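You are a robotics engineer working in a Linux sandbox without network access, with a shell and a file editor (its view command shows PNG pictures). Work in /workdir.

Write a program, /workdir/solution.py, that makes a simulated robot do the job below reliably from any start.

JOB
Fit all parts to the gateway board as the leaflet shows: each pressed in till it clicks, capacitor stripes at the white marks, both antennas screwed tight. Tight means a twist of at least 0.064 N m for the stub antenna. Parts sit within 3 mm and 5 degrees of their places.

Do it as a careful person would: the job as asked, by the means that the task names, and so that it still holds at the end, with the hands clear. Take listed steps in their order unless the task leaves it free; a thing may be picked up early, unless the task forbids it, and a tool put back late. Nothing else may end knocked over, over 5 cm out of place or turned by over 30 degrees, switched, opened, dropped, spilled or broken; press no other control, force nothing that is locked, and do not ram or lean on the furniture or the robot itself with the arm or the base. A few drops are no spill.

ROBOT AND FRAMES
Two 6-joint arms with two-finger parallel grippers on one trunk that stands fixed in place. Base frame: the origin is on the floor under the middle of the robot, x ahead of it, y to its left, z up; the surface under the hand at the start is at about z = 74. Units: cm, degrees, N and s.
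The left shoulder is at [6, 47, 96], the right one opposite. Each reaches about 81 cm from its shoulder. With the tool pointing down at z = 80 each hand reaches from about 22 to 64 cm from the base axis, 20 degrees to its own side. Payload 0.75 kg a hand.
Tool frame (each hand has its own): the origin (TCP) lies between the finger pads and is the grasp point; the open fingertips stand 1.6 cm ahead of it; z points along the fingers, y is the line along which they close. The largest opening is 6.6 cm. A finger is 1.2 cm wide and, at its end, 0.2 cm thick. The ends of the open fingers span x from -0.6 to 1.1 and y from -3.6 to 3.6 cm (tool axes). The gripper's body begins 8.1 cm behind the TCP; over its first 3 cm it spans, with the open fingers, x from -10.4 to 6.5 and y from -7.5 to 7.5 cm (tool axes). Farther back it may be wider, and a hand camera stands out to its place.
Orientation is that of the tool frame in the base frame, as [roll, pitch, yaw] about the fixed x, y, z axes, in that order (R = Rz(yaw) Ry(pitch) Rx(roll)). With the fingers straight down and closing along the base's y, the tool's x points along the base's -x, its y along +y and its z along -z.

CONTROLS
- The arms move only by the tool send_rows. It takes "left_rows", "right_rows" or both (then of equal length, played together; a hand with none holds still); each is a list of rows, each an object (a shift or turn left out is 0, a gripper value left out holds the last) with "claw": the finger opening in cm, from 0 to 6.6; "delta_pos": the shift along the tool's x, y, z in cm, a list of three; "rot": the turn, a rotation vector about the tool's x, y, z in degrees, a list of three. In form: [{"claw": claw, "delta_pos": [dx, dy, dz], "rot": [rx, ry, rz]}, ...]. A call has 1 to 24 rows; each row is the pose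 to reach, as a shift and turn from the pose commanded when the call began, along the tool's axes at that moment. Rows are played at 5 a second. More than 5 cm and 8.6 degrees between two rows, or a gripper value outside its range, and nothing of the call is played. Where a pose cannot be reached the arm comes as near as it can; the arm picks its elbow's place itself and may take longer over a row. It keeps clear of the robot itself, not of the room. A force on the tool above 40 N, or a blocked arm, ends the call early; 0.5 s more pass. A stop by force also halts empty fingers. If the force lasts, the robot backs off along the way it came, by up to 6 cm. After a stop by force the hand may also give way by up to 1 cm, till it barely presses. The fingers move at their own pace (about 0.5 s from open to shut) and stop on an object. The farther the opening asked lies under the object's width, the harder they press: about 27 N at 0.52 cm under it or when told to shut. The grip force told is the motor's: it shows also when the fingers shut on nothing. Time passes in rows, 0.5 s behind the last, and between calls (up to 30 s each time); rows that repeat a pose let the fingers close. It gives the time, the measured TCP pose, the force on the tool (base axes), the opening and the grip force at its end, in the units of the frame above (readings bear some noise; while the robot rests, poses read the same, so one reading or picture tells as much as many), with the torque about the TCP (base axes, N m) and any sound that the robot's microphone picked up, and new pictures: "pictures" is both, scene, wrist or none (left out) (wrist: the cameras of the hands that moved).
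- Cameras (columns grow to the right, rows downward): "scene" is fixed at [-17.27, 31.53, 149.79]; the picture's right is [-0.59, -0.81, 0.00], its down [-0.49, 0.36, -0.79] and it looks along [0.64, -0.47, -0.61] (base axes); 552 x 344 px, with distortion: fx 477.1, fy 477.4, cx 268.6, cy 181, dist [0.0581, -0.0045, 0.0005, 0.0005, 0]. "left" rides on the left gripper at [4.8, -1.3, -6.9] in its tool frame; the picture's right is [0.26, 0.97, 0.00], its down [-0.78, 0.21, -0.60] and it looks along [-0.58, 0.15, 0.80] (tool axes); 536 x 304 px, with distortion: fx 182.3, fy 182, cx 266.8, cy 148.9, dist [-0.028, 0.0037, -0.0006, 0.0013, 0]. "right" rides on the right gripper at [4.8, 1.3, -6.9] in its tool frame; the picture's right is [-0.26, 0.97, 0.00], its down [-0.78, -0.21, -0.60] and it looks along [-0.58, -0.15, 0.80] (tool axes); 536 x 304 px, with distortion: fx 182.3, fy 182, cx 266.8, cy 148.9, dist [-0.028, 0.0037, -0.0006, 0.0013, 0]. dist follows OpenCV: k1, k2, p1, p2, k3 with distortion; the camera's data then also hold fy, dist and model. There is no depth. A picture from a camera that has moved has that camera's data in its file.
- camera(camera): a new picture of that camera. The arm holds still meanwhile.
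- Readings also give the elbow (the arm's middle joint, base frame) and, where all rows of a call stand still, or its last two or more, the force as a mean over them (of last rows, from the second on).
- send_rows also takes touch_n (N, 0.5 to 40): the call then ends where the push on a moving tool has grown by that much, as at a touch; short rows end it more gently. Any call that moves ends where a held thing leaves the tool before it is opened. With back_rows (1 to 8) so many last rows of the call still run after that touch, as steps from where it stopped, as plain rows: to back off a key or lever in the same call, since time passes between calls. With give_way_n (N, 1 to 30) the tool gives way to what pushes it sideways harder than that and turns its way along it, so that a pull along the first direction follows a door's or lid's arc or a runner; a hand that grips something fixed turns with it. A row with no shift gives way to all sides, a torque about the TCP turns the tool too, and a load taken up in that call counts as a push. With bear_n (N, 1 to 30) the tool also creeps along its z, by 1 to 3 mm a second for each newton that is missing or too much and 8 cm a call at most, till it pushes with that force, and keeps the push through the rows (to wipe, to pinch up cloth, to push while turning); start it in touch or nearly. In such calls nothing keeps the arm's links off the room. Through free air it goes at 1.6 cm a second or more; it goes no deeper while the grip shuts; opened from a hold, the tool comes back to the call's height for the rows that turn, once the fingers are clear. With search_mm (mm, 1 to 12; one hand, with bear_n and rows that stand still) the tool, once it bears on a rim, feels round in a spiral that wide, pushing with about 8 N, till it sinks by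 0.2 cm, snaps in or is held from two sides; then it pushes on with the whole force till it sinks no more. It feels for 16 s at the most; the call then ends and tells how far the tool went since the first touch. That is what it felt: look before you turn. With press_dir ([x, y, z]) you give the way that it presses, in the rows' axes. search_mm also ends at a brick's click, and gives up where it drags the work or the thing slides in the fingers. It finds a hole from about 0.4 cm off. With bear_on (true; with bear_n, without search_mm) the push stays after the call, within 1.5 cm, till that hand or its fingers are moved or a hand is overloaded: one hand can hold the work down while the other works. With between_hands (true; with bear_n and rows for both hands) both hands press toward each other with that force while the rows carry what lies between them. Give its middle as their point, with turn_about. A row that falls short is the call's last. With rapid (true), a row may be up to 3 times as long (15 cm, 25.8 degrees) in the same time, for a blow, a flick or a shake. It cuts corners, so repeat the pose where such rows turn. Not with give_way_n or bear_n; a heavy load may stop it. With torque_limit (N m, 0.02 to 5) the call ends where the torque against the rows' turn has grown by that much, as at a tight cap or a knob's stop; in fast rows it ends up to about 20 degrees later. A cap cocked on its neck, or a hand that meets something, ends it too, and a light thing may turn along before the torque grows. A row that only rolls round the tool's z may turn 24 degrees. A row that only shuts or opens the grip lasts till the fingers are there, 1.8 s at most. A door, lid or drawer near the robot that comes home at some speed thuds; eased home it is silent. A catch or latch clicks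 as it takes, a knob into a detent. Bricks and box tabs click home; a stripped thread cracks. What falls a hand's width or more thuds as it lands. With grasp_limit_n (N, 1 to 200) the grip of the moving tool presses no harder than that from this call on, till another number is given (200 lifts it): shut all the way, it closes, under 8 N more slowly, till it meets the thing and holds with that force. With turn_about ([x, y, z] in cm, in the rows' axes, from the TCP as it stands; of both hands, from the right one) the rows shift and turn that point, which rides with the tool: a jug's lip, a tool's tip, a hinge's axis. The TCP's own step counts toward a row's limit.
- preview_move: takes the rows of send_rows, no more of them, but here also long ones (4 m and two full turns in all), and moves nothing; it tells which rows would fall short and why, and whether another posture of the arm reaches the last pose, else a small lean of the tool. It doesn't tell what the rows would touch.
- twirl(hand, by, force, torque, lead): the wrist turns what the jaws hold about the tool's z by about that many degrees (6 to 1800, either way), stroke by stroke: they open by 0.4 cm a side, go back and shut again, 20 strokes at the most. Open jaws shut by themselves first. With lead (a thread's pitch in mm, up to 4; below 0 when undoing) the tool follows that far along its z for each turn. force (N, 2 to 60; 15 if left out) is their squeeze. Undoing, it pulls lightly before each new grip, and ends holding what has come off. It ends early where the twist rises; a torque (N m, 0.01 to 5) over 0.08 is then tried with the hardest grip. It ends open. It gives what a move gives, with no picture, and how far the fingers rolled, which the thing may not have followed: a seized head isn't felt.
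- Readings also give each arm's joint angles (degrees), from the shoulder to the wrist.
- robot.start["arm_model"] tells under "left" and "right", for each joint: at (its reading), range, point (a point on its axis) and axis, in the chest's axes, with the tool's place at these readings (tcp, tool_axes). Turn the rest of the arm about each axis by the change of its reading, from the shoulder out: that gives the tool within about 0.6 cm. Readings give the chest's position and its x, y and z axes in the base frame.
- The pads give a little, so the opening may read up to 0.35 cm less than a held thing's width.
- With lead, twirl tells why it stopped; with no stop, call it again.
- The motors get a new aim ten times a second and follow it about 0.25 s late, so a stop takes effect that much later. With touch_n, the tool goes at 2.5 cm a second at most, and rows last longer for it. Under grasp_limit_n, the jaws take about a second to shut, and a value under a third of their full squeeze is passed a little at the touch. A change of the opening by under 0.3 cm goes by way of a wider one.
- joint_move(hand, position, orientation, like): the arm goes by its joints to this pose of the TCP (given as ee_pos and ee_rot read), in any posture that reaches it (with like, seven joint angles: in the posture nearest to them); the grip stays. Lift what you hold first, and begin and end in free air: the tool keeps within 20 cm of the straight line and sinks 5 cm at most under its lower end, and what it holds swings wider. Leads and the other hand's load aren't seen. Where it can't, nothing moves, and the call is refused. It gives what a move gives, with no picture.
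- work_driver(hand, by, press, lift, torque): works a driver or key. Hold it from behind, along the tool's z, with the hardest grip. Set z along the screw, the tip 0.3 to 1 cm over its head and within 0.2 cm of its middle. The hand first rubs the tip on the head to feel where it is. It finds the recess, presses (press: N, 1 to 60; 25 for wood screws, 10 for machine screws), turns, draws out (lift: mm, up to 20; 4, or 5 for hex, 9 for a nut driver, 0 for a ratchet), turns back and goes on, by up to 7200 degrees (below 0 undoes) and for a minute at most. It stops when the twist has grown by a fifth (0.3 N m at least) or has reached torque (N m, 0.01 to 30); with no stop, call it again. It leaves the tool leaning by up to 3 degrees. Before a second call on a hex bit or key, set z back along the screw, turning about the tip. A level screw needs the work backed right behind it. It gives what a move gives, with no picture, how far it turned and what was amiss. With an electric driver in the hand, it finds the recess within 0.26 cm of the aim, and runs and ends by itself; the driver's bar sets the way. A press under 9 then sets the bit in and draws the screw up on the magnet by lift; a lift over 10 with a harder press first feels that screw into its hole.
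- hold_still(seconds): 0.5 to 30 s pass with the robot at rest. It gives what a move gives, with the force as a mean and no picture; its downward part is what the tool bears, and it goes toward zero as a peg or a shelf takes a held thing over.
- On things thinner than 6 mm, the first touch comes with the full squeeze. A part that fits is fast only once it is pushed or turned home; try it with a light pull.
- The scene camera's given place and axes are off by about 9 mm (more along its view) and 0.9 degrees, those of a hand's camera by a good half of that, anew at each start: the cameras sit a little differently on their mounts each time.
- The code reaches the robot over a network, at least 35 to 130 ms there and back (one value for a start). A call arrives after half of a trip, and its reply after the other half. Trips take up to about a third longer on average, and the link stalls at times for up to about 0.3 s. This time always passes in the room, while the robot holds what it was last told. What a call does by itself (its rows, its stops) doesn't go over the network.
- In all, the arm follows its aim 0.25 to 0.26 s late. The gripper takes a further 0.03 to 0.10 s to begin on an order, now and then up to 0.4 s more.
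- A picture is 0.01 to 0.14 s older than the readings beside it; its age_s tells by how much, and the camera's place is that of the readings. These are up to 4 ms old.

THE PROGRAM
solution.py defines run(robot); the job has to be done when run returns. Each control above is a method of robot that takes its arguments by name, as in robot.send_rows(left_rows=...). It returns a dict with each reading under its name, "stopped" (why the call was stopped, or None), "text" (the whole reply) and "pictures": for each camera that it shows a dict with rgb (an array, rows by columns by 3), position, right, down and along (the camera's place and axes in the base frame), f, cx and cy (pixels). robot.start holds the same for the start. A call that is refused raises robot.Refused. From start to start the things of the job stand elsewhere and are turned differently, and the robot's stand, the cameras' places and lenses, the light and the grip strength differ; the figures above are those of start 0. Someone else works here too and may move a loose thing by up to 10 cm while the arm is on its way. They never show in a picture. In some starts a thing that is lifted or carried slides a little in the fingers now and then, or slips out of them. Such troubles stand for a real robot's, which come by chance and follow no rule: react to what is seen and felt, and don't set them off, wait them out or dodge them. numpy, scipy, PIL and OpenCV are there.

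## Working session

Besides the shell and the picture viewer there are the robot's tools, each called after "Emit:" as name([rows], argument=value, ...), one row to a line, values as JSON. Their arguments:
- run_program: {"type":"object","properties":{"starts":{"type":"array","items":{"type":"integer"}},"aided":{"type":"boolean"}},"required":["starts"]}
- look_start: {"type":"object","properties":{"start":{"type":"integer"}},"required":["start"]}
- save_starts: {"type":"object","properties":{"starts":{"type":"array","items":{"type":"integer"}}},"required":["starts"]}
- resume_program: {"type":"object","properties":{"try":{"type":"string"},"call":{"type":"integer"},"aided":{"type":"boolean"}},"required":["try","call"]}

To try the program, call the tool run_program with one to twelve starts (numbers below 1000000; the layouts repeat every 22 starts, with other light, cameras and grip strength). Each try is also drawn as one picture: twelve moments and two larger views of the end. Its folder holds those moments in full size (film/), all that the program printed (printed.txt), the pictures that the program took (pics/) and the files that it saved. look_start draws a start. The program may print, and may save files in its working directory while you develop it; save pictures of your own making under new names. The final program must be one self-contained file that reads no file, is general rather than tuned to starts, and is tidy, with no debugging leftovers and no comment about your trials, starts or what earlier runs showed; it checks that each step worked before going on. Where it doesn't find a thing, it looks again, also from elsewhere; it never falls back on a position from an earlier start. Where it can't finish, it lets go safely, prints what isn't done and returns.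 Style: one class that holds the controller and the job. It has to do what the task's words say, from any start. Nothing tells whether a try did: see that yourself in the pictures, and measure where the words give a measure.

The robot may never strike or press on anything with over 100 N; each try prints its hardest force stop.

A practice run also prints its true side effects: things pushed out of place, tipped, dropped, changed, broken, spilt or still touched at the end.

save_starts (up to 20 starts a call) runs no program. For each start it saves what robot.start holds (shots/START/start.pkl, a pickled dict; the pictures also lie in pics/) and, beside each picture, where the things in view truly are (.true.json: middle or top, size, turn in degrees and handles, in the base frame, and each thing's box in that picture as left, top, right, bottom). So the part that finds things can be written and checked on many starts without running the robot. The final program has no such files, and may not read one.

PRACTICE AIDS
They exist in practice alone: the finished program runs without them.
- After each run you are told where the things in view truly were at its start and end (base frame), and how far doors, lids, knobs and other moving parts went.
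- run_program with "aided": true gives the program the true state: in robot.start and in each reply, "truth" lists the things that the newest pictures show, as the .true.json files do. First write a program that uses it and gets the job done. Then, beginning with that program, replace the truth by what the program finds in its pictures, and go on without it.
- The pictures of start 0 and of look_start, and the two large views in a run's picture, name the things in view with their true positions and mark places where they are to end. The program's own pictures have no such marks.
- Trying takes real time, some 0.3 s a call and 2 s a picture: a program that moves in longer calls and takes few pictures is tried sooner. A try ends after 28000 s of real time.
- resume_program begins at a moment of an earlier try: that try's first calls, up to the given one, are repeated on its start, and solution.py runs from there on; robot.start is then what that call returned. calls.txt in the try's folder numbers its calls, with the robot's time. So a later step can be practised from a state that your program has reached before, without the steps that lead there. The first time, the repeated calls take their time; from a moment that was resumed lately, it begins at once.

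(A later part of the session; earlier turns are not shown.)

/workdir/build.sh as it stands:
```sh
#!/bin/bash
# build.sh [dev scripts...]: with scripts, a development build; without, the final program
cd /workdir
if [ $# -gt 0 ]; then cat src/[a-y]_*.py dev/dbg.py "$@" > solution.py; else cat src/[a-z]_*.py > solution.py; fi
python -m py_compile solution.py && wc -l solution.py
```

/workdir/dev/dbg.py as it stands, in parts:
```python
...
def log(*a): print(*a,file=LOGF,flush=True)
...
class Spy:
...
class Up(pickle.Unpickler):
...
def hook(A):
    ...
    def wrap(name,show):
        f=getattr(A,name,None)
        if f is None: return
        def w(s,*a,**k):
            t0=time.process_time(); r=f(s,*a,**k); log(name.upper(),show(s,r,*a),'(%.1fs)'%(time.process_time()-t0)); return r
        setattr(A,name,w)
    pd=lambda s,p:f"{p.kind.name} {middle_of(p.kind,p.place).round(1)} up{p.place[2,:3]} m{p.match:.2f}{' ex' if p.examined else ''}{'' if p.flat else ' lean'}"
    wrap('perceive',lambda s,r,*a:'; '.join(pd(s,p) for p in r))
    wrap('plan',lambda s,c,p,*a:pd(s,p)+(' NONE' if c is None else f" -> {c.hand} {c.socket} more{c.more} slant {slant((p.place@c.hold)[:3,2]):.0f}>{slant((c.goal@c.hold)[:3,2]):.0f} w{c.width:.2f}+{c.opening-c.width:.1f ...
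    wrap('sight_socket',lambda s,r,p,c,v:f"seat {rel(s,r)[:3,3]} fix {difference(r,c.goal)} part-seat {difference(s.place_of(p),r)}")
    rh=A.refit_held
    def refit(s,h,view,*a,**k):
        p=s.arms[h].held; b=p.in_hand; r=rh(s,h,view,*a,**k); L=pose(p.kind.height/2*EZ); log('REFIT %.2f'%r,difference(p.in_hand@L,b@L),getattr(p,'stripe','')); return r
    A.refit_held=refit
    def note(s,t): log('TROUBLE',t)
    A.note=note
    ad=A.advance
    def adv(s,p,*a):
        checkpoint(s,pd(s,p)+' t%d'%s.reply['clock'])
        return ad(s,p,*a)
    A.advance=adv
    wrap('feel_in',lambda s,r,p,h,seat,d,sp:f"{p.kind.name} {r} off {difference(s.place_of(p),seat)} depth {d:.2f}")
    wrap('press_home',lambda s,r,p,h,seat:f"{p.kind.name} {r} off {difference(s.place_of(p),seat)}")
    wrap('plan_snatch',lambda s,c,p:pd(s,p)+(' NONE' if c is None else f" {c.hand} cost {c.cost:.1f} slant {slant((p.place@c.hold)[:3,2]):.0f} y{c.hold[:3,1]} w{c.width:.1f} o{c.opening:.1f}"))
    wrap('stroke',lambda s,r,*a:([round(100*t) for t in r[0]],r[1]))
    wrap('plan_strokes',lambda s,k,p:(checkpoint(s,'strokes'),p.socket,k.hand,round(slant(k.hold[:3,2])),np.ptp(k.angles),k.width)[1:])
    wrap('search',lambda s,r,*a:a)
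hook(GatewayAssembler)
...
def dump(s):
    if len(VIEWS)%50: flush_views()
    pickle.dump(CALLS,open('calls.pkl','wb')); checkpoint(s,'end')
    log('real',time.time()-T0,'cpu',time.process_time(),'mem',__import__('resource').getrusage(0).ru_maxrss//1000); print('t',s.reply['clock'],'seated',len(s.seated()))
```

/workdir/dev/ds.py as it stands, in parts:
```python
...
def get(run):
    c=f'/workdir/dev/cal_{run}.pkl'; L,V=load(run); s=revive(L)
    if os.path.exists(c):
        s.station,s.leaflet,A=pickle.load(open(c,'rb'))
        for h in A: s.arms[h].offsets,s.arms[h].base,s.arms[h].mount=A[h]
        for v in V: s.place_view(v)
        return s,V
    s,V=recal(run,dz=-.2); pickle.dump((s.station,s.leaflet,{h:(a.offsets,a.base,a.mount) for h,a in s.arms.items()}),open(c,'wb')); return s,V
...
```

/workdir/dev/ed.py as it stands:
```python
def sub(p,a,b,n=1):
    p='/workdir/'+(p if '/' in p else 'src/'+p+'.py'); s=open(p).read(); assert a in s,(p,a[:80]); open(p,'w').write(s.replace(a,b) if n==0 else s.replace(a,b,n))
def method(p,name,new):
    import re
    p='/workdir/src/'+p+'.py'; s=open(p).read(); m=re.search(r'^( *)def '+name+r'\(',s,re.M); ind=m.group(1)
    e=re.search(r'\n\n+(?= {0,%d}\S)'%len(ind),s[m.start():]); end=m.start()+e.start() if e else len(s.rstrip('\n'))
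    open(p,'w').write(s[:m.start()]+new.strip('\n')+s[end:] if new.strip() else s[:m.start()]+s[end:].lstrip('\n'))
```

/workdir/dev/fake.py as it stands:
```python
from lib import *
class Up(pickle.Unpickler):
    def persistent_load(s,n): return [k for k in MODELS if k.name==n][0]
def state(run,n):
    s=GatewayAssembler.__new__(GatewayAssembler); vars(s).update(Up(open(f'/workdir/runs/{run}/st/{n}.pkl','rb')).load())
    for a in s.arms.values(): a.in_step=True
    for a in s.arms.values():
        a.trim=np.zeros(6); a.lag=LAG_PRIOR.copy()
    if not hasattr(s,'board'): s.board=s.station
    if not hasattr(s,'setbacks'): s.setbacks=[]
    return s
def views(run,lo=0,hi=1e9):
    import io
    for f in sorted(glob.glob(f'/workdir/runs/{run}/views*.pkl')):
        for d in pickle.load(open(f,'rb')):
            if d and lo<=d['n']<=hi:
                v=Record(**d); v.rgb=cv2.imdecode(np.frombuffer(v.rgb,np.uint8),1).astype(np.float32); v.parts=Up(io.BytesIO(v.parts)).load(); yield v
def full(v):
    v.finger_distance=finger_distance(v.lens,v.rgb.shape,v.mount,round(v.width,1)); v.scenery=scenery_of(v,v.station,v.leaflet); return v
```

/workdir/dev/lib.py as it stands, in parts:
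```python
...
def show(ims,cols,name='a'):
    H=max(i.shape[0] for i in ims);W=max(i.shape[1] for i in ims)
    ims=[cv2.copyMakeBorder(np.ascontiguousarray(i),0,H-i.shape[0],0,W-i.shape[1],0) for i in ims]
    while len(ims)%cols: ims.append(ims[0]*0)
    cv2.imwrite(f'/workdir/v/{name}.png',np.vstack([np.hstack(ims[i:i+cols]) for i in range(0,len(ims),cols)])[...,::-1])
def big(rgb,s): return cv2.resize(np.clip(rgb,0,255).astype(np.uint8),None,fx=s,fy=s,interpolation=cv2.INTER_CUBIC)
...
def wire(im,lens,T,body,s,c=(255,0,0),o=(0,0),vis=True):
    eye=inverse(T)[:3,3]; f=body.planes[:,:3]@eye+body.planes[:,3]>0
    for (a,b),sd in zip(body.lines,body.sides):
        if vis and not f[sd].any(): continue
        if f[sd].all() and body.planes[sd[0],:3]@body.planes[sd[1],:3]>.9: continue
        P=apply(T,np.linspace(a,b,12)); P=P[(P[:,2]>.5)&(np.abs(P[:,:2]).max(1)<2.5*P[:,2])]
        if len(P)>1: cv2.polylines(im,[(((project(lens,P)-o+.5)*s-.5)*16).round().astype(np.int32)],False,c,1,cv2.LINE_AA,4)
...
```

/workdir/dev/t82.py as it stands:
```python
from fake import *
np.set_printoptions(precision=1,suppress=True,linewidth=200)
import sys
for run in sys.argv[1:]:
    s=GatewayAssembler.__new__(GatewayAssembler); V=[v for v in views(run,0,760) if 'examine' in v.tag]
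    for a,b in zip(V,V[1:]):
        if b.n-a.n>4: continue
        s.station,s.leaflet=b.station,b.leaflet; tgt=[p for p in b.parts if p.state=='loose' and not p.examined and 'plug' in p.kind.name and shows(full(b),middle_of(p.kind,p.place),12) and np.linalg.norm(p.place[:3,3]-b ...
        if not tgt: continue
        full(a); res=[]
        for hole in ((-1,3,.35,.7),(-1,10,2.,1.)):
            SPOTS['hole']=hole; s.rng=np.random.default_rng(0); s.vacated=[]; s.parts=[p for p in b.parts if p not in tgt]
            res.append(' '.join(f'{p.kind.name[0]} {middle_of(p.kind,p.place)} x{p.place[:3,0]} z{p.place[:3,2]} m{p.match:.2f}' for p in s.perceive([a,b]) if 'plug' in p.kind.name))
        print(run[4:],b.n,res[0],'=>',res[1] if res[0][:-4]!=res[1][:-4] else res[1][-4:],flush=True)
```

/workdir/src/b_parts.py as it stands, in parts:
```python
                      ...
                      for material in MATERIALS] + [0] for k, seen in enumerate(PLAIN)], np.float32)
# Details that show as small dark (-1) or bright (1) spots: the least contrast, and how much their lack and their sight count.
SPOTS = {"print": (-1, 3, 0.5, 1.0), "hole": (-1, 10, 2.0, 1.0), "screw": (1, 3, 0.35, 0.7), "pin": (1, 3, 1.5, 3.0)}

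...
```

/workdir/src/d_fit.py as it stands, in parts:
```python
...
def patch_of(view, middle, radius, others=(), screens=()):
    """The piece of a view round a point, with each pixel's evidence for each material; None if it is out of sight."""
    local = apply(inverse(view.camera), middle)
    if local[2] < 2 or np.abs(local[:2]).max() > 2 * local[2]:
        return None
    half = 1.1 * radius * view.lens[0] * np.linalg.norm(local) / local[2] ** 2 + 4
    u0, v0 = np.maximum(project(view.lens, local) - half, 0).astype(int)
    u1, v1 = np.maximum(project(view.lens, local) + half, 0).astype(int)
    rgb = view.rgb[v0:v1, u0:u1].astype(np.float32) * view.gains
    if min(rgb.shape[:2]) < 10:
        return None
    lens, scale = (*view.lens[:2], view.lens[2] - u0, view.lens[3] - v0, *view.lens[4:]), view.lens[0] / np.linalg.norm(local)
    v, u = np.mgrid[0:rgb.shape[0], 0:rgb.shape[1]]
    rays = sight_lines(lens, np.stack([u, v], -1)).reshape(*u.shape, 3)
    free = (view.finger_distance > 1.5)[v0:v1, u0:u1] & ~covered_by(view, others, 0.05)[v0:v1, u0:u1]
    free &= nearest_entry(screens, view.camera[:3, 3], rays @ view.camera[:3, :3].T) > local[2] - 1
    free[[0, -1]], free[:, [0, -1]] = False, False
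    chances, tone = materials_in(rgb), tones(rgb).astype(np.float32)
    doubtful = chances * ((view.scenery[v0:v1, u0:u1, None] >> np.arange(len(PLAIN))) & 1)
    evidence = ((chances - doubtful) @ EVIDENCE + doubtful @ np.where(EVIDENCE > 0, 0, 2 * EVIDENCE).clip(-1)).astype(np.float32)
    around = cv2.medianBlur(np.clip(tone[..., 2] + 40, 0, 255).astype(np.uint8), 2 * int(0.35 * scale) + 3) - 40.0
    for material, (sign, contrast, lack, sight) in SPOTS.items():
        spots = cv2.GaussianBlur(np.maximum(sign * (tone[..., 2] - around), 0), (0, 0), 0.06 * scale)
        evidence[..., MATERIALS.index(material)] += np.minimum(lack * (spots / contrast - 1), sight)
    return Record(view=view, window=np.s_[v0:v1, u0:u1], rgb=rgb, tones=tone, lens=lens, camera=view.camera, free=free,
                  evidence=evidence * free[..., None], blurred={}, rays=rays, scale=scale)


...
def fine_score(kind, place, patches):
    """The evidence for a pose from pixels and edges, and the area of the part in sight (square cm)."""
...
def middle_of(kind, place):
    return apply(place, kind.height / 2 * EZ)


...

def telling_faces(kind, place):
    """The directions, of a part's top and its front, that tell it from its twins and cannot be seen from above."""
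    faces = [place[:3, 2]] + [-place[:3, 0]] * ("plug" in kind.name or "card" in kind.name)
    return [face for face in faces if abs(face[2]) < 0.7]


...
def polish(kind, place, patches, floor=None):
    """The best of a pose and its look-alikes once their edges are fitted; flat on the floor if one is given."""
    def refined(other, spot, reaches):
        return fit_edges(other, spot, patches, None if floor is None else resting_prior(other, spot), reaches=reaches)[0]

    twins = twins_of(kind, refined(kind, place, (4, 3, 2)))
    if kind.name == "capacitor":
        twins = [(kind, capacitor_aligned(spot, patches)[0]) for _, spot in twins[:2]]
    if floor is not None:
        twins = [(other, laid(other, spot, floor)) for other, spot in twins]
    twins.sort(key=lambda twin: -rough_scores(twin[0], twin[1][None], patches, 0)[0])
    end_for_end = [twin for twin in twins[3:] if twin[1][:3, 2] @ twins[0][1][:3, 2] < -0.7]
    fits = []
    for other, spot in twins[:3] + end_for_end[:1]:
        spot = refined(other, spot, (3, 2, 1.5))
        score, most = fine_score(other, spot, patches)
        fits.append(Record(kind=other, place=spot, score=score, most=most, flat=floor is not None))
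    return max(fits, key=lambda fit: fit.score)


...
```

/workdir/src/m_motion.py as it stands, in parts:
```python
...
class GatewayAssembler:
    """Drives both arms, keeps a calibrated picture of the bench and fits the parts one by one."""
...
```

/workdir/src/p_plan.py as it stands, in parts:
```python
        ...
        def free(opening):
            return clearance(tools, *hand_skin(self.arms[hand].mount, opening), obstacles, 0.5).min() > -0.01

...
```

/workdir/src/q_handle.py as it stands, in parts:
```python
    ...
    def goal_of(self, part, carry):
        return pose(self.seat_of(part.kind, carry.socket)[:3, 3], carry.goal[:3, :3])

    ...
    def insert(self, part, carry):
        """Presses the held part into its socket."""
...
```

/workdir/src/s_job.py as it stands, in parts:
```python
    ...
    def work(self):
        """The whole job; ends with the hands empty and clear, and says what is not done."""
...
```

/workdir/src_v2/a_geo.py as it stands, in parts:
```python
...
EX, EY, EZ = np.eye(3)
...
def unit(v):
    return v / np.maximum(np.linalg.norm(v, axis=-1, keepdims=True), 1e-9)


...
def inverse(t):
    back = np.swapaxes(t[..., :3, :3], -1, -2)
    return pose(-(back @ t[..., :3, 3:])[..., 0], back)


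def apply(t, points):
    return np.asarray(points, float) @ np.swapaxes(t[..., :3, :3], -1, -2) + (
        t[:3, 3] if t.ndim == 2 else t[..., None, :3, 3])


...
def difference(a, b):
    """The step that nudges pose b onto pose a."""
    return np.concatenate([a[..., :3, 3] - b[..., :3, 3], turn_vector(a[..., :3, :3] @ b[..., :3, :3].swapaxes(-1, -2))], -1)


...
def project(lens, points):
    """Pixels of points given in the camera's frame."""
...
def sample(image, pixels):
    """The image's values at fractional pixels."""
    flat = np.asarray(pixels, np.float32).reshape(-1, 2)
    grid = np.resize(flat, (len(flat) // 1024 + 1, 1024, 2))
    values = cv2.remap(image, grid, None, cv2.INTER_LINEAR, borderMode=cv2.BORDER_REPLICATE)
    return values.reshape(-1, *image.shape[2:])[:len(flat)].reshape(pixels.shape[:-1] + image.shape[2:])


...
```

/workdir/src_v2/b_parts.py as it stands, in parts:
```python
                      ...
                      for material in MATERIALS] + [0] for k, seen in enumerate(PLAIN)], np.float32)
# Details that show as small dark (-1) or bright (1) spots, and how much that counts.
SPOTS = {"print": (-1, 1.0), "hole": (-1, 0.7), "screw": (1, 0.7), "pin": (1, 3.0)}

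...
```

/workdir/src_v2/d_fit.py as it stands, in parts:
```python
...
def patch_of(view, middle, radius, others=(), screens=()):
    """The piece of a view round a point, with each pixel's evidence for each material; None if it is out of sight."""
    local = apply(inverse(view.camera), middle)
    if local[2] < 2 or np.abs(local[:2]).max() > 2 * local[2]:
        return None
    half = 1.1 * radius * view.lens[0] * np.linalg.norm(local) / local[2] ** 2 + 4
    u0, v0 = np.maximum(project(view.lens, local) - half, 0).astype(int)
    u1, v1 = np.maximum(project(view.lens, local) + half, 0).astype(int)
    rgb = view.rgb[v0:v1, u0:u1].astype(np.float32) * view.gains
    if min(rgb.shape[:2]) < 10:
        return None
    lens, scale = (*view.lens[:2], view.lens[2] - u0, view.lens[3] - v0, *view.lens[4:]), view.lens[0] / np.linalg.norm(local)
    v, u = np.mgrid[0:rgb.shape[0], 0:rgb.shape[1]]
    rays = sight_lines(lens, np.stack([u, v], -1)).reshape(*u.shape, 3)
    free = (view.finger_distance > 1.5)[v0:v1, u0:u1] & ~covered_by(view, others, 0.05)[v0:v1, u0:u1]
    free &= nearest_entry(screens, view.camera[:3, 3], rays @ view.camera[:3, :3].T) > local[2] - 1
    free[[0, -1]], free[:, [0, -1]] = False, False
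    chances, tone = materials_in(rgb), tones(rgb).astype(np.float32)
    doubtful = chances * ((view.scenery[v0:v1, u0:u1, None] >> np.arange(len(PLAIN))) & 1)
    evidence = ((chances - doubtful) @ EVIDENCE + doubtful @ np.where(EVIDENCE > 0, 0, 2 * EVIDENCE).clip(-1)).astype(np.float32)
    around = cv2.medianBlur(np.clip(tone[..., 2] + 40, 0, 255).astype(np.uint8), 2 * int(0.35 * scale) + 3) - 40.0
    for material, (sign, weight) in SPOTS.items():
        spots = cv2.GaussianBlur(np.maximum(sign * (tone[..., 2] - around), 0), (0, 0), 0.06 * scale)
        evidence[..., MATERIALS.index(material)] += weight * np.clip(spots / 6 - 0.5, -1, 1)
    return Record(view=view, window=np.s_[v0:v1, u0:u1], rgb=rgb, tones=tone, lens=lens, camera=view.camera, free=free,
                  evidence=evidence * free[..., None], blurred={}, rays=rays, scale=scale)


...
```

View /workdir/v/a.png

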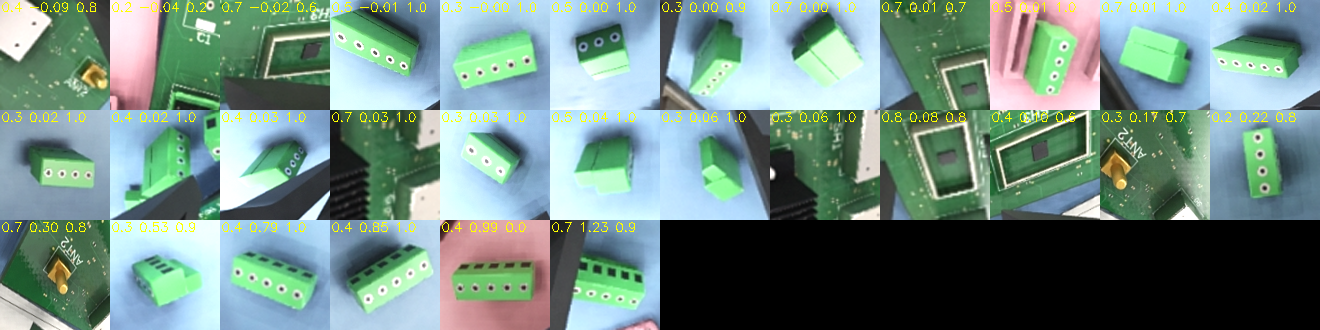

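```bash
cd /workdir; cat > /tmp/e5.py <<'EOF'
import sys; sys.path.insert(0,'/workdir/dev')
from ed import *
sub('b_parts','''# Details that show as small dark (-1) or bright (1) spots: the least contrast, and how much their lack and their sight count.
SPOTS = {"print": (-1, 3, 0.5, 1.0), "hole": (-1, 10, 2.0, 1.0), "screw": (1, 3, 0.35, 0.7), "pin": (1, 3, 1.5, 3.0)}''',
'''# Details that show as small dark (-1) or bright (1) spots, and how much that counts.
SPOTS = {"print": (-1, 1.0), "hole": (-1, 0.7), "screw": (1, 0.7), "pin": (1, 3.0)}''')
sub('d_fit','for material, (sign, contrast, lack, sight) in SPOTS','for material, (sign, weight) in SPOTS')
sub('d_fit','np.minimum(lack * (spots / contrast - 1), sight)','weight * np.clip(spots / 6 - 0.5, -1, 1)')
sub('d_fit','''def telling_faces(''','''def wire_holes_seen(kind, place, patches):
    """For a plug, the number of patches that show its wire holes where this pose has them, less those that show a blank face."""
    holes, total = np.array([piece.vertices.mean(0) for piece in kind.pieces if piece.material == "hole"]), 0
    for patch in patches if len(holes) else ():
        local = inverse(patch.camera) @ place
        dark, light = (project(patch.lens, apply(local, (row + np.linspace(-0.25, 0.25, 5)[:, None, None] * EZ).reshape(-1, 3)))
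                       for row in (holes, (holes[1:] + holes[:-1]) / 2))
        if sample(patch.free.astype(np.float32), dark).mean() > 0.7 and patch.scale > 8:
            levels = [np.log(sample(patch.rgb[..., 1], row) + 8).reshape(5, -1).mean(1) for row in (light, dark)]
            facing = -unit(inverse(local)[:3, 3] - holes.mean(0))[0]
            total += np.clip(facing / 0.15 - 1, 0, 1) * np.clip((levels[0] - levels[1]).max() / 0.15 - 1, -1, 1)
    return total


def telling_faces(''')
sub('d_fit','''    fits = []
    for other, spot in twins[:3] + end_for_end[:1]:''','''    face_about = [twin for twin in twins[3:] if twin[0] is twins[0][0] and len(kind.symmetry) == 1
                  and twin[1][:3, 2] @ twins[0][1][:3, 2] > 0.7]
    fits = []
    for other, spot in twins[:3] + end_for_end[:1] + face_about[:1]:''')
sub('d_fit','''        score, most = fine_score(other, spot, patches)
''','''        score, most = fine_score(other, spot, patches)
        score += 1.5 * wire_holes_seen(other, spot, patches)
''')
sub('dev/t82.py',"for hole in ((-1,3,.35,.7),(-1,10,2.,1.)):","for hole in ((-1,.7),):")
sub('dev/t82.py',"if p not in tgt]","if all(p is not t for t in tgt)]")
sub('dev/t82.py',"res[0],'=>',res[1] if res[0][:-4]!=res[1][:-4] else res[1][-4:]","res[0]")
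sub('dev/t82.py',"if b.n-a.n>4: continue","if b.n-a.n>1 or b.n>560 and 'start0' in run: continue")
sub('dev/dbg.py',"fix {difference(r,c.goal)}","fix {difference(r,s.goal_of(p,c))[:3]}")
sub('dev/dbg.py',"    wrap('search'","    wrap('press_top',lambda s,r,p:(p.kind.name,p.fast,s.sounds))\n    wrap('stands_in',lambda s,r,*a:r)\n    wrap('search'")
EOF
python /tmp/e5.py; cd dev;  (timeout 500 python t82.py 021_start0 021_start2 > /tmp/o1 2>&1 & timeout 500 python t82.py 021_start5 021_start12 > /tmp/o2 2>&1; wait); cat /tmp/o1 /tmp/o2 | sed 's/  */ /g; s/\b0\././g' | cut -c1-160 | head -20
cat > /workdir/dev/x13.py <<'EOF'
TIME_LIMIT=1700
STEPS=(STEPS[3],STEPS[5],STEPS[6],STEPS[7])
def run(robot):
    s=GatewayAssembler(Spy(robot))
    try: s.work()
    except Exception: log(traceback.format_exc()); print('CRASH')
    dump(s)
EOF
cd /workdir; ./build.sh dev/x13.py
```

```text
start0 329 3 [ 66. -36.5 75.2] x[-.5 .8 -. ] z[-. -. 1.] m1.50
start0 370 5 [ 45.6 -75.9 75.1] x[-.6 .8 -. ] z[. . 1.] m1.60
start0 444 4 [ 35.7 -30.7 75.2] x[ 1. -. .] z[-. . 1.] m1.25
start0 445 4 [ 35.7 -30.7 75.2] x[ 1. -.1 . ] z[-. . 1.] m1.31
start2 218 5 [ 33.2 -26.5 74.7] x[-. -. 1.] z[.4 .9 . ] m0.76
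start2 419 4 [50.9 -1.9 75.7] x[-1. -. -.] z[-. -. 1.] m1.25
start2 420 4 [50.9 -1.9 75.7] x[-1. -. .] z[ . -. 1.] m1.07
start2 487 5 [ 37.5 -18.6 76.9] x[-.9 -.2 -.3] z[ .1 .5 -.9] m0.88 5 [ 35.1 -37.4 74.7] x[. . 1.] z[ .9 .5 -. ] m1.06 4 [ 32.9 -31.5 75.4] x[-1. .1 . ] z[ .1 1.
start2 597 3 [ 28.1 -30.6 74.6] x[. . 1.] z[ .8 -.6 . ] m1.17 4 [ 29.3 -21. 75.5] x[ 1. -.1 . ] z[-.1 -1. -. ] m0.92
start2 613 5 [ 35. -37.5 74.7] x[-. . 1.] z[.9 .5 . ] m1.04 5 [ 37. -40.2 75.9] x[.8 .7 . ] z[ .7 -.8 -. ] m0.90
start2 704 3 [29.2 .2 74.6] x[-. -. 1.] z[ .5 -.9 -. ] m1.17
start5 359 4 [ 59.2 -68.1 75.7] x[-.8 .6 -. ] z[-. -. 1.] m1.19
start5 697 3 [ 70.1 -36.4 75.2] x[-1. .2 . ] z[. . 1.] m1.28
start5 698 3 [ 70. -36.3 75.1] x[-1. .2 . ] z[ . -. 1.] m1.30
start5 729 5 [ 59. -68.2 75.7] x[ .8 -.6 . ] z[-. . 1.] m1.34
start5 755 4 [ 37.9 -14.1 75.2] x[ .9 -.5 . ] z[-. . 1.] m1.53
start12 306 3 [ 35.1 -16.9 75.2] x[-.3 .9 . ] z[-. -. 1.] m1.55
start12 382 3 [ 29.6 -36.4 75.1] x[ 1. -.1 . ] z[-.1 -1. . ] m1.32
start12 383 5 [ 34.7 -28.3 75.2] x[ .7 -.7 . ] z[-. . 1.] m1.75 3 [ 29.5 -36.4 75.1] x[ 1. -.1 -. ] z[-.1 -1. . ] m1.07
start12 384 5 [ 34.7 -28.3 75.3] x[ .7 -.7 . ] z[-. . 1.] m1.44 3 [ 29.5 -36.4 75.1] x[ 1. -.1 -. ] z[-.1 -1. . ] m1.02
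2580 solution.py
```

Emit:
run_program(starts=[3,4,7,9], aided=true)

```text
start 3: the simulator could not run this start; take another

start 4: the simulator could not run this start; take another

start 7: the simulator could not run this start; take another

start 9: the simulator could not run this start; take another
```

```bash
cd /workdir; ls runs | tail -6; ls -la runs/024* 2>/dev/null | head; free -m; df -h /tmp /workdir | tail -2; ps aux --sort=-rss | head -5 | cut -c1-150
```

```text
022_start1
023_start1
024_start3
024_start4
024_start7
024_start9
runs/024_start3:
total 22196
drwxr-xr-x  5 agent agent     4096 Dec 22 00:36 .
drwxr-xr-x 55 agent agent     4096 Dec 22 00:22 ..
drwxr-xr-x  2 agent agent    36864 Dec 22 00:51 .link
-rw-r--r--  1 agent agent    72542 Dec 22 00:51 log.txt
drwxr-xr-x  2 agent agent    12288 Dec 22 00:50 pics
-rw-r--r--  1 agent agent        0 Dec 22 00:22 printed.txt
-rw-r--r--  1 agent agent   143796 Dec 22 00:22 solution.py
drwxr-xr-x  2 agent agent     4096 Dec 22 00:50 st
               total        used        free      shared  buff/cache   available
Mem:            3984         356        3477          13         379        3628
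Swap:              0           0           0
/dev/vda        252G  3.1G   79G   4% /
/dev/vda        252G  3.1G   79G   4% /
USER       PID %CPU %MEM    VSZ   RSS TTY      STAT START   TIME COMMAND
root         1  0.4  0.3  68956 14316 ?        S<Ll Dec21   0:45 /process_api --firecracker-init --addr 0.0.0.0:2024 --max-ws-buffer-size 32768 --bloc
agent     1009  0.0  0.1   5984  5004 ?        Ss   Dec21   0:00 bash /dev/fd/3
agent     3212  0.0  0.1   7112  4240 ?        R    00:51   0:00 ps aux --sort=-rss
```

```bash
cd /workdir; for s in 3 4 7 9; do echo == $s; tail -1 runs/024_start$s/log.txt | cut -c1-150; ls runs/024_start$s; du -sh runs/024_start$s | cut -f1; grep -E "^(TROUBLE|FEEL_IN|PRESS|STANDS)" runs/024_start$s/log.txt | cut -c1-120 | sed 's/  */ /g; s/\b0\././g; s/depth.*//; s/(.*s)//'; done
```

```text
== 3
  #568 t1124.6 stroke/tighten r [  5.8  -11.76   2.06] z [ 0.  0. -1.] F [-4. -2.  2.] w 1.3 33.0  
log.txt
pics
printed.txt
solution.py
st
views00.pkl
views01.pkl
59M
FEEL_IN 5-way plug True off [-.07 .11 .57 -.1 .02 .06] 
PRESS_HOME 5-way plug True off [-.07 . -.13 -.31 .01 .12] 
FEEL_IN 3-way plug True off [-.09 -. .39 -.83 -.63 .04] 
PRESS_HOME 3-way plug True off [-.06 .01 .04 -.74 -.94 .21] 
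FEEL_IN 4-way plug True off [-.05 -.01 .51 .05 .35 -1.04] 
PRESS_HOME 4-way plug True off [-.04 .04 .07 .47 .79 -1.45] 
TROUBLE the capacitor's stripe cannot be made out
FEEL_IN capacitor True off [-.11 -.04 -.07 -.9 -.08 1.38] 
PRESS_HOME capacitor True off [-.07 -.01 -.03 -.8 -.17 1.45] 
FEEL_IN capacitor True off [-.12 -.04 -.07 -1.44 .12 2.43] 
PRESS_HOME capacitor True off [-.1 -.07 -.04 -1.56 -. 2.49] 
FEEL_IN orange radio card True off [-.03 .06 .36 -.32 .16 .48] 
PRESS_HOME orange radio card True off [-.04 -.03 .03 -.66 -.04 .66] 
FEEL_IN purple radio card True off [-.06 .01 .23 -.33 .46 1. ] 
PRESS_HOME purple radio card True off [-.1 -.06 -.04 -.9 .36 .89] 
FEEL_IN antenna True off [ .07 .04 .09 .02 .17 -.1 ] 
PRESS_HOME antenna True off [ .07 .04 .12 .28 .01 -.12] 
FEEL_IN antenna True off [ .02 -.07 .18 -.85 .19 .24] 
PRESS_HOME antenna True off [ .06 -.1 -.06 -.91 .05 .16] 
== 4
  #603 t1102.4 creep/line_up r [ 5.89 11.86  2.21] z [-0.03  0.25 -0.97] F [ 1.  1. -1.] w 2.41 0.1  
log.txt
pics
printed.txt
solution.py
st
views00.pkl
views01.pkl
55M
FEEL_IN 5-way plug True off [-.01 -.15 .55 -1.17 -.18 1.14] 
PRESS_HOME 5-way plug True off [-.06 -.13 .06 -2.66 -.48 2.37] 
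FEEL_IN 3-way plug True off [-.05 .09 .59 -.14 -.53 .11] 
PRESS_HOME 3-way plug True off [-.11 -.04 -.08 -.35 -.46 .28] 
FEEL_IN 4-way plug True off [ .01 -.06 .53 -.49 -.12 .05] 
PRESS_HOME 4-way plug True off [-.02 -.07 .19 -.5 -.23 .22] 
FEEL_IN capacitor False off [ .18 -.07 .41 .21 -.25 -.09] 
FEEL_IN capacitor False off [-.25 -.25 .41 .66 1.28 .04] 
FEEL_IN capacitor True off [-.14 -.12 -.19 -.24 .23 .53] 
PRESS_HOME capacitor True off [-.15 -.11 -.18 -.24 .23 .53] 
TROUBLE the capacitor does not sit in the hand as planned
FEEL_IN capacitor True off [-. -.02 .24 2.17 .96 -2.42] 
PRESS_HOME capacitor True off [-.05 . -.05 3.4 2.19 -3.81] 
FEEL_IN orange radio card True off [-.07 -.01 .37 -.58 -.45 .48] 
PRESS_HOME orange radio card True off [-.09 .01 .1 -.68 -.97 .4 ] 
FEEL_IN purple radio card True off [ .03 -.03 .57 -1.25 -2.17 .01] 
PRESS_HOME purple radio card True off [ .03 -.02 .58 -1.18 -2.26 -.21] 
FEEL_IN antenna True off [-.02 .04 .12 -.09 -.14 .26] 
PRESS_HOME antenna True off [ .05 .06 .13 -.06 -.64 .43] 
== 7
  #621 t1125.9 stroke/tighten r [ 5.79 11.82  2.15] z [ 0.28  0.3  -0.91] F [16. 11.  1.] w 1.21 32.8  
log.txt
pics
printed.txt
solution.py
st
views00.pkl
views01.pkl
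59M
FEEL_IN 5-way plug True off [ . -.07 .43 -.27 .71 -.22] 
PRESS_HOME 5-way plug True off [-.01 -.1 .09 -.02 .99 -.71] 
FEEL_IN 4-way plug False off [ .09 .06 1.15 -1.94 3.34 -.76] 
FEEL_IN 4-way plug False off [ .11 -.3 1.14 .08 .04 .9 ] 
FEEL_IN 4-way plug False off [ .05 -.31 1.15 -.96 .8 .91] 
TROUBLE the 4-way plug does not go into J2
FEEL_IN 4-way plug True off [.07 .04 .59 .32 .21 .44] 
PRESS_HOME 4-way plug True off [ .06 .08 -.01 -.17 .81 .96] 
FEEL_IN 3-way plug True off [ .02 -.11 .3 -.61 -.54 -.17] 
PRESS_HOME 3-way plug True off [ . -.14 -.21 -.59 -.24 -.37] 
FEEL_IN capacitor True off [-.06 -.02 -.04 -1.47 -.42 1.31] 
PRESS_HOME capacitor True off [-.06 -.01 -.03 -1.47 -.42 1.51] 
FEEL_IN capacitor True off [-.02 .05 -.11 1.16 2.21 -2.16] 
PRESS_HOME capacitor True off [-.04 .04 -.09 1.15 2.28 -2.19] 
FEEL_IN orange radio card True off [-.06 -.07 .35 -.45 .14 .48] 
PRESS_HOME orange radio card True off [-.01 .03 -.23 -.08 -.27 .51] 
FEEL_IN purple radio card True off [-.08 -.1 .3 -.67 -.15 .34] 
PRESS_HOME purple radio card True off [-.14 -.05 -.17 -.99 -.22 .27] 
FEEL_IN antenna True off [-.02 .1 .35 -.09 -.31 .38] 
PRESS_HOME antenna True off [ . .15 .08 -.01 -.62 .62] 
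== 9
  #549 t1116.7 creep/line_up r [  5.57 -11.92   2.05] z [-0. -0. -1.] F [-5. -1. -1.] w 2.43 0.0  
log.txt
pics
printed.txt
solution.py
st
views00.pkl
views01.pkl
views02.pkl
74M
FEEL_IN 5-way plug True off [-. -.01 .44 -.65 .19 .25] 
PRESS_HOME 5-way plug True off [-. -.01 .07 -.74 .2 .36] 
FEEL_IN 3-way plug True off [-.04 .03 .44 -.16 -.3 .25] 
PRESS_HOME 3-way plug True off [-.05 -.03 . -.26 -.39 .27] 
FEEL_IN 4-way plug True off [ .01 -.05 .54 -.21 -.66 .6 ] 
PRESS_HOME 4-way plug True off [ .04 -.02 .07 -.42 -1.13 1.47] 
FEEL_IN capacitor True off [ .04 .04 .06 .89 1.48 -1.65] 
PRESS_HOME capacitor True off [ .07 .03 .09 .85 1.36 -1.72] 
FEEL_IN capacitor True off [-.08 -.1 .11 -.64 .09 .52] 
PRESS_HOME capacitor True off [-.04 -.15 .01 -.84 -.17 .87] 
FEEL_IN purple radio card True off [ .05 . .34 -.19 .15 -.15] 
PRESS_HOME purple radio card True off [ .04 .01 .06 -.53 -.41 .07] 
FEEL_IN orange radio card True off [-.09 -.11 .39 -1.66 -.09 .93] 
PRESS_HOME orange radio card True off [-.23 -.07 .01 -1.84 -.06 .99] 
FEEL_IN antenna True off [ .04 .1 -.06 -.43 -.21 .33] 
PRESS_HOME antenna False off [ .02 .07 .31 -.93 .09 .27] 
STANDS_IN True 
FEEL_IN antenna True off [-.02 -.05 .39 -.28 .06 -.17] 
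PRESS_HOME antenna True off [ .07 -.06 .04 -.26 -.16 -.15] 
```

```bash
cd /workdir; for s in 3 4 7 9; do echo == $s; grep -E "^(STROKE|PLAN_STROKES)" runs/024_start$s/log.txt | sed 's/(0.*s)//; s/STROKE //; s/, / /g; s/False//' | awk '{ if ($0 ~ /PLAN/) {print; n=0} else {n++; if (n<=2 || n%4==0 || $0 ~ /True/) print n, $0} }' | cut -c1-110; done; grep -n -B14 "PRESS_HOME purple" runs/024_start4/log.txt | cut -c1-170 | sed 's/  */ /g; s/\b0\././g'
```

```text
== 3
PLAN_STROKES ('ANT1' 'right' 24 np.int64(128) 1.3) 
1 ([12 14 12 5 6 9 9 13] ) 
2 ([15 12 4 9 8 9 15 14] np._) 
4 ([15 11 11 8 12 12 17 15] np._) 
7 ([15 9 28 15 24] np.True_) 
8 ([16 12 9 5 11 7 22 22] np._) 
10 ([13 20 24 18] np.True_) 
11 ([26 20 37] np.True_) 
PLAN_STROKES ('ANT2' 'right' 0 np.int64(176) 1.3) 
1 ([19 16 17 10 15 11 18 18 9 14 14] ) 
== 4
PLAN_STROKES ('ANT1' 'right' 15 np.int64(128) 1.3) 
1 ([7 6 7 11 6 14 10 11] ) 
2 ([9 12 9 8 14 12 10 8] np._) 
4 ([12 12 13 6 12 6 12 15] np._) 
== 7
PLAN_STROKES ('ANT1' 'right' 24 np.int64(112) 1.3) 
1 ([12 13 11 9 9 14 12] ) 
2 ([13 11 10 12 10 18 19] np._) 
4 ([11 17 10 11 12 14 15] np._) 
== 9
PLAN_STROKES ('ANT1' 'right' 0 np.int64(176) 1.3) 
1 ([11 10 16 12 8 6 10 12 13 9 10] ) 
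2 ([12 10 11 11 12 11 13 17 17 13 10] np._) 
4 ([14 12 13 8 13 9 13 14 11 9 5] np._) 
6 ([12 24 30] np.True_) 
8 ([12 22 23 22] np.True_) 
9 ([11 11 15 10 12 20 22 26 20 27] np.True_) 
PLAN_STROKES ('ANT2' 'right' 0 np.int64(176) 1.3) 
1 ([3 14 5 7 5 14 8 7 17 7 15] ) 
2 ([10 8 13 7 14 8 9 12 8 7 19] np._) 
618- #487 t925.4 dip/touch_down r* [ .02 -11.4 1.06] rv [-.2 -1.2 .3] F [-5. -. 7.] w 3.29 28.6 
619- #488 t926.4 bear/feel_in r* [ .05 -11.39 1.06] rv [-.4 -1.4 .5] F [1. 2. 4.] w 3.29 28.6 
620- #489 t928.2 bear/feel_in r* [ .05 -11.4 .97] rv [-.5 -1.7 .6] F [ . . 13.] w 3.29 28.4 
621- #490 t929.1 dip/hop r* [ .02 -11.39 1.05] rv [-.6 -1.6 .5] F [ 6. 2. -9.] w 3.29 27.8 
622- #491 t929.9 dip/hop r* [ .05 -11.38 1.1 ] rv [-.6 -1.8 .6] F [ 5. 2. -10.] w 3.29 28.7 
623- #492 t930.7 dip/hop r* [ .07 -11.37 1.14] rv [-.6 -1.8 .5] F [ 5. 1. -11.] w 3.29 28.0 
624- #493 t931.5 creep/line_up r* [ .02 -11.38 1.14] rv [-.4 -1.6 .1] F [ 1. -. -10.] w 3.29 28.1 
625- #494 t932.3 creep/line_up r* [ .02 -11.37 1.14] rv [-.3 -1.6 .2] F [-1. -. -5.] w 3.29 28.6 
626- #495 t933.1 creep/line_up r* [ .08 -11.41 1.23] rv [-.4 -1.8 -.1] F [ . -1. -3.] w 3.29 28.3 
627- #496 t934.1 dip/touch_down r* [ .05 -11.35 .92] rv [-.6 -1.8 -. ] F [-8. -. 8.] w 3.29 27.7 
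628- #497 t935.2 bear/feel_in r* [ .06 -11.35 .92] rv [-.9 -2.1 -.2] F [ 2. -. 8.] w 3.29 27.8 
629- #498 t937.0 bear/feel_in r* [ .01 -11.4 .79] rv [-1.3 -2. -. ] F [1. 2. 9.] w 3.29 28.4 heard: snap
630-FEEL_IN purple radio card True off [ .03 -.03 .57 -1.25 -2.17 .01] depth .70 (.3s)
631- #499 t937.8 rest/press_home r* [ .01 -11.39 .8 ] rv [-1.2 -2.1 -.2] F [ 3. -. -5.] w 3.29 28.0 
632:PRESS_HOME purple radio card True off [ .03 -.02 .58 -1.18 -2.26 -.21] (.0s)
```

```bash
cd /workdir; f() { sed 's/  */ /g; s/\b0\././g; s/(.\?.\?\..s)//'; }; awk '/PLAN purple/{p=1} p&&/^(PLAN|REFIT|SIGHT)/' runs/024_start4/log.txt | head -12 | cut -c1-200 | f; echo; awk '/PLAN 4-way/{p=1} /does not go/{exit} p&&/^(PLAN|REFIT|SIGHT|PERC)/' runs/024_start7/log.txt | head -9 | cut -c1-200 | f;  echo; grep -B4 "TROUBLE the capac" runs/024_start[34]/log.txt | cut -d/ -f3- | cut -c1-150 | f; grep -h "^PLAN capac" runs/024*/log.txt | cut -c1-125 | f
```

```text
PLAN purple radio card [ 71.9 -23.5 74.6] up[-1. -. -.] m1.10 ex NONE 
PLAN_SNATCH purple radio card [ 71.9 -23.5 74.6] up[-1. -. -.] m1.10 ex right cost .8 slant 38 y[-. 1. .] w3.4 o4.2 
REFIT .16 [ .05 -.01 .04 -.01 .5 -.06] 
REFIT .97 [ . -. -. -. . -.] 
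PLAN purple radio card [ 29.5 -29.9 74.6] up[-1. . -.02] m1.13 ex -> right M2 more0 slant 41>50 w3.40+1.4 tip[. . 2.22] y[. 1. .] camup .7>-.8 
REFIT 1.21 [-.01 . .02 .04 .04 -.04] 
REFIT .06 [ . -. -. -. -. -.] 
SIGHT_SOCKET seat [ -.01 -11.37 .19] fix [-.01 -. -.01] part-seat [-.03 -.06 1.79 .08 .51 -.01] 
REFIT .02 [-. -. -. . . .] 
SIGHT_SOCKET seat [ -.02 -11.37 .22] fix [-.02 -. .02] part-seat [-.01 -.12 1.1 -.13 .05 -.22] 
PLAN antenna [ 48.6 -64.5 77.3] up[-.02 -. 1. ] m0.70 ex -> right ANT1 more0 slant 14>15 w1.13+1.4 tip[-.12 . 1.58] y[-. -1. .] camup .2>.3 
REFIT .97 [ .02 -.01 . .01 .08 . ] 

PLAN 4-way plug [35. 24.1 75.2] up[-. . 1.] m1.23 ex -> left J2 more0 slant 40>40 w1.35+1.4 tip[ .01 -.36 2.06] y[-1. . .] camup .6>.6 
REFIT 1.15 [ .17 .03 -.6 .06 -6.94 .05] 
REFIT .23 [-. -. . . -. .] 
SIGHT_SOCKET seat [-6.16 7.47 .11] fix [-.09 -.03 .03] part-seat [-.47 -.12 1.88 .37 -.04 -.36] 
REFIT .19 [ . . . -. -. -.] 
SIGHT_SOCKET seat [-6.17 7.51 .07] fix [-.1 .01 -.01] part-seat [.03 .07 1.27 .03 .01 .23] 
REFIT .25 [ . -. -. . -. .] 
SIGHT_SOCKET seat [-6.16 7.47 .11] fix [-.09 -.03 .03] part-seat [ .06 .19 1.86 -1.52 3.61 -.79] 
REFIT .19 [-. -. . . . -.] 

log.txt- #203 t495.2 creep/pick r [-19.78 -3.91 -.39] z [ .1 -.7 -.71] F [-2. -4. 4.] w 3.57 .0 
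log.txt- #204 t496.6 rest/pick r [-19.75 -3.88 -.44] z [ .1 -.7 -.71] F [-1. -1. .] w 2.02 29.5 
log.txt- #205 t498.0 lift/pick r* [-19.25 -6.35 1.18] rv [-89.9 16.9 32.8] F [ 3. 8. -7.] w 2.02 28.7 
log.txt-REFIT .77 [-.07 .01 -.02 .01 .34 .01] .24999559552966027
log.txt:TROUBLE the capacitor's stripe cannot be made out
--
log.txt- #301 t590.3 creep/line_up r [ -1.09 -17.09 . ] z [ .25 .01 -.97] F [-. -. .] w 2.67 .1 
log.txt- #302 t591.1 rest/pick r [ -1.14 -16.98 -.02] z [ .25 .01 -.97] F [-. -1. -.] w 2.02 25.9 
log.txt- #303 t592.5 lift/pick r* [ 1.73 -16.85 1.36] rv [-79.2 -62.1 82.1] F [-1. -. -6.] w 2.02 26.3 
log.txt-REFIT .67 [ -.03 .01 -.04 -43.46 .07 11.67] .40848310019007394
log.txt:TROUBLE the capacitor does not sit in the hand as planned
PLAN capacitor [ 57.1 -40. 75.6] up[-.97 .26 -. ] m0.85 ex -> right None more1 slant 15>0 w2.18+1.4 tip[ .24 -. 1
PLAN capacitor [ 72.2 -38.4 75.1] up[-.5 -.86 . ] m1.11 ex -> right None more1 slant 30>30 w2.17+1.4 tip[.18 .31 2.3
PLAN capacitor [ 28.2 -24.8 75. ] up[-.52 -.85 -. ] m1.06 ex -> right C1 more0 slant 45>45 w2.17+1.4 tip[.12 .21 1.74]
PLAN capacitor [ 26.2 -34.8 75.2] up[-.76 -.65 -. ] m1.11 ex -> right C1 more0 slant 51>45 w2.18+.9 tip[.12 .03 1.74]
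PLAN capacitor [ 32.3 -31.1 75. ] up[-.93 -.36 -.01] m1.02 ex -> right C2 more0 slant 46>45 w2.18+1.4 tip[.23 .06 1.74]
PLAN capacitor [ 61.4 -50.8 76.4] up[. . 1.] m0.96 ex lean -> right C1 more0 slant 0>0 w2.17+1.4 tip[.06 .1 1.5 ] y[ .
PLAN capacitor [ 53. -46.4 75. ] up[-.27 -.96 .01] m0.89 ex -> right None more1 slant 15>21 w2.18+.5 tip[.03 .12 2.9
PLAN capacitor [ 29.4 -30.3 75.1] up[-.28 -.96 . ] m1.05 ex -> right None more1 slant 1>15 w2.18+1.4 tip[.06 .23 2.1 
PLAN capacitor [ 29.6 -30.1 75.1] up[ .24 -.97 .01] m0.91 ex -> right C2 more0 slant 45>45 w2.18+1.4 tip[-.09 .35 1.
PLAN capacitor [ 37. -37.1 75.1] up[.38 .93 . ] m0.99 ex -> right None more1 slant 17>21 w2.18+1.4 tip[-.06 -.23 1.9
PLAN capacitor [23.8 1. 75. ] up[-.99 -.11 -. ] m0.94 ex -> right None more1 slant 17>21 w2.18+1.4 tip[.23 .06 1.98] 
PLAN capacitor [ 32.7 -30.8 75. ] up[-.98 -.18 . ] m0.96 ex -> right C1 more0 slant 45>45 w2.18+1.4 tip[.23 .06 1.74]
PLAN capacitor [ 56.6 -44.1 75.5] up[.41 .91 . ] m0.95 ex -> right None more2 slant 45>45 w2.17+1.4 tip[-.12 -.21 2.4
PLAN capacitor [ 32.6 -30.3 75.8] up[ . -. -1.] m0.73 ex -> right None more1 slant 45>45 w2.17+1.4 tip[-.18 .31 2.46] 
PLAN capacitor [ 32.9 -30.5 75.1] up[ .39 -.92 . ] m0.95 ex -> right C2 more0 slant 45>45 w2.17+1.4 tip[-.12 .21 1.
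PLAN capacitor [ 58.1 -41.1 75.2] up[ .63 -.78 . ] m0.98 ex -> right None more1 slant 16>21 w2.15+1.4 tip[-.17 .17 
PLAN capacitor [ 32.6 -35.2 75.1] up[ .58 -.81 . ] m0.89 ex -> right C1 more0 slant 45>45 w2.17+1.4 tip[-.12 .21 1.
PLAN capacitor [ 27.2 -30. 75.1] up[-.52 .85 . ] m1.00 ex -> right None more1 slant 15>15 w2.17+1.4 tip[ .12 -.21 
PLAN capacitor [ 30.5 -30.4 75.1] up[-.3 .95 . ] m0.98 ex -> right C2 more0 slant 46>45 w2.17+1.4 tip[ .12 -.21 3.
```

```bash
cd /workdir/dev; cat > t85.py <<'EOF'
# held-part tiles: t85.py RUN:lo-hi ...  (model drawn in red)
from fake import *
import sys
T=[]
for a in sys.argv[1:]:
    run,r=a.split(':'); lo,hi=map(int,r.split('-'))
    V=list(views(run,lo,hi+40))
    for v,nx in zip(V,V[1:]):
        h=[p for p in v.parts if p.state=='held']
        if not h or v.n>hi: continue
        p=([p for p in nx.parts if p.state=='held'] or h)[0]; L=inverse(v.mount)@p.in_hand; c=project(v.lens,middle_of(p.kind,L)).astype(int); o=np.maximum(c-55,0)
        t=big(v.rgb[o[1]:o[1]+110,o[0]:o[0]+110],2)
        for b in p.kind.bulk: wire(t,v.lens,L,b,2,o=o)
        cv2.putText(t,'%d'%v.n,(1,11),0,.42,(255,255,0),1); T.append(t)
show(T[:12],6)
EOF
grep -n "PLAN 4-way" -A12 ../runs/024_start7/log.txt | grep -E "lift/pick" | head -1 | cut -c1-30; grep "PLAN purple.*M2" -A12 ../runs/024_start4/log.txt | grep lift/pick | cut -c1-30
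```

```text
115-  #91 t243.9 lift/pick l* 
  #444 t879.2 lift/pick r* [-2
```

```bash
cd /workdir/dev; python t85.py 024_start7:91-94 024_start4:444-447 024_start4:303-303 024_start3:205-205 && echo ok
```

```text
ok
```

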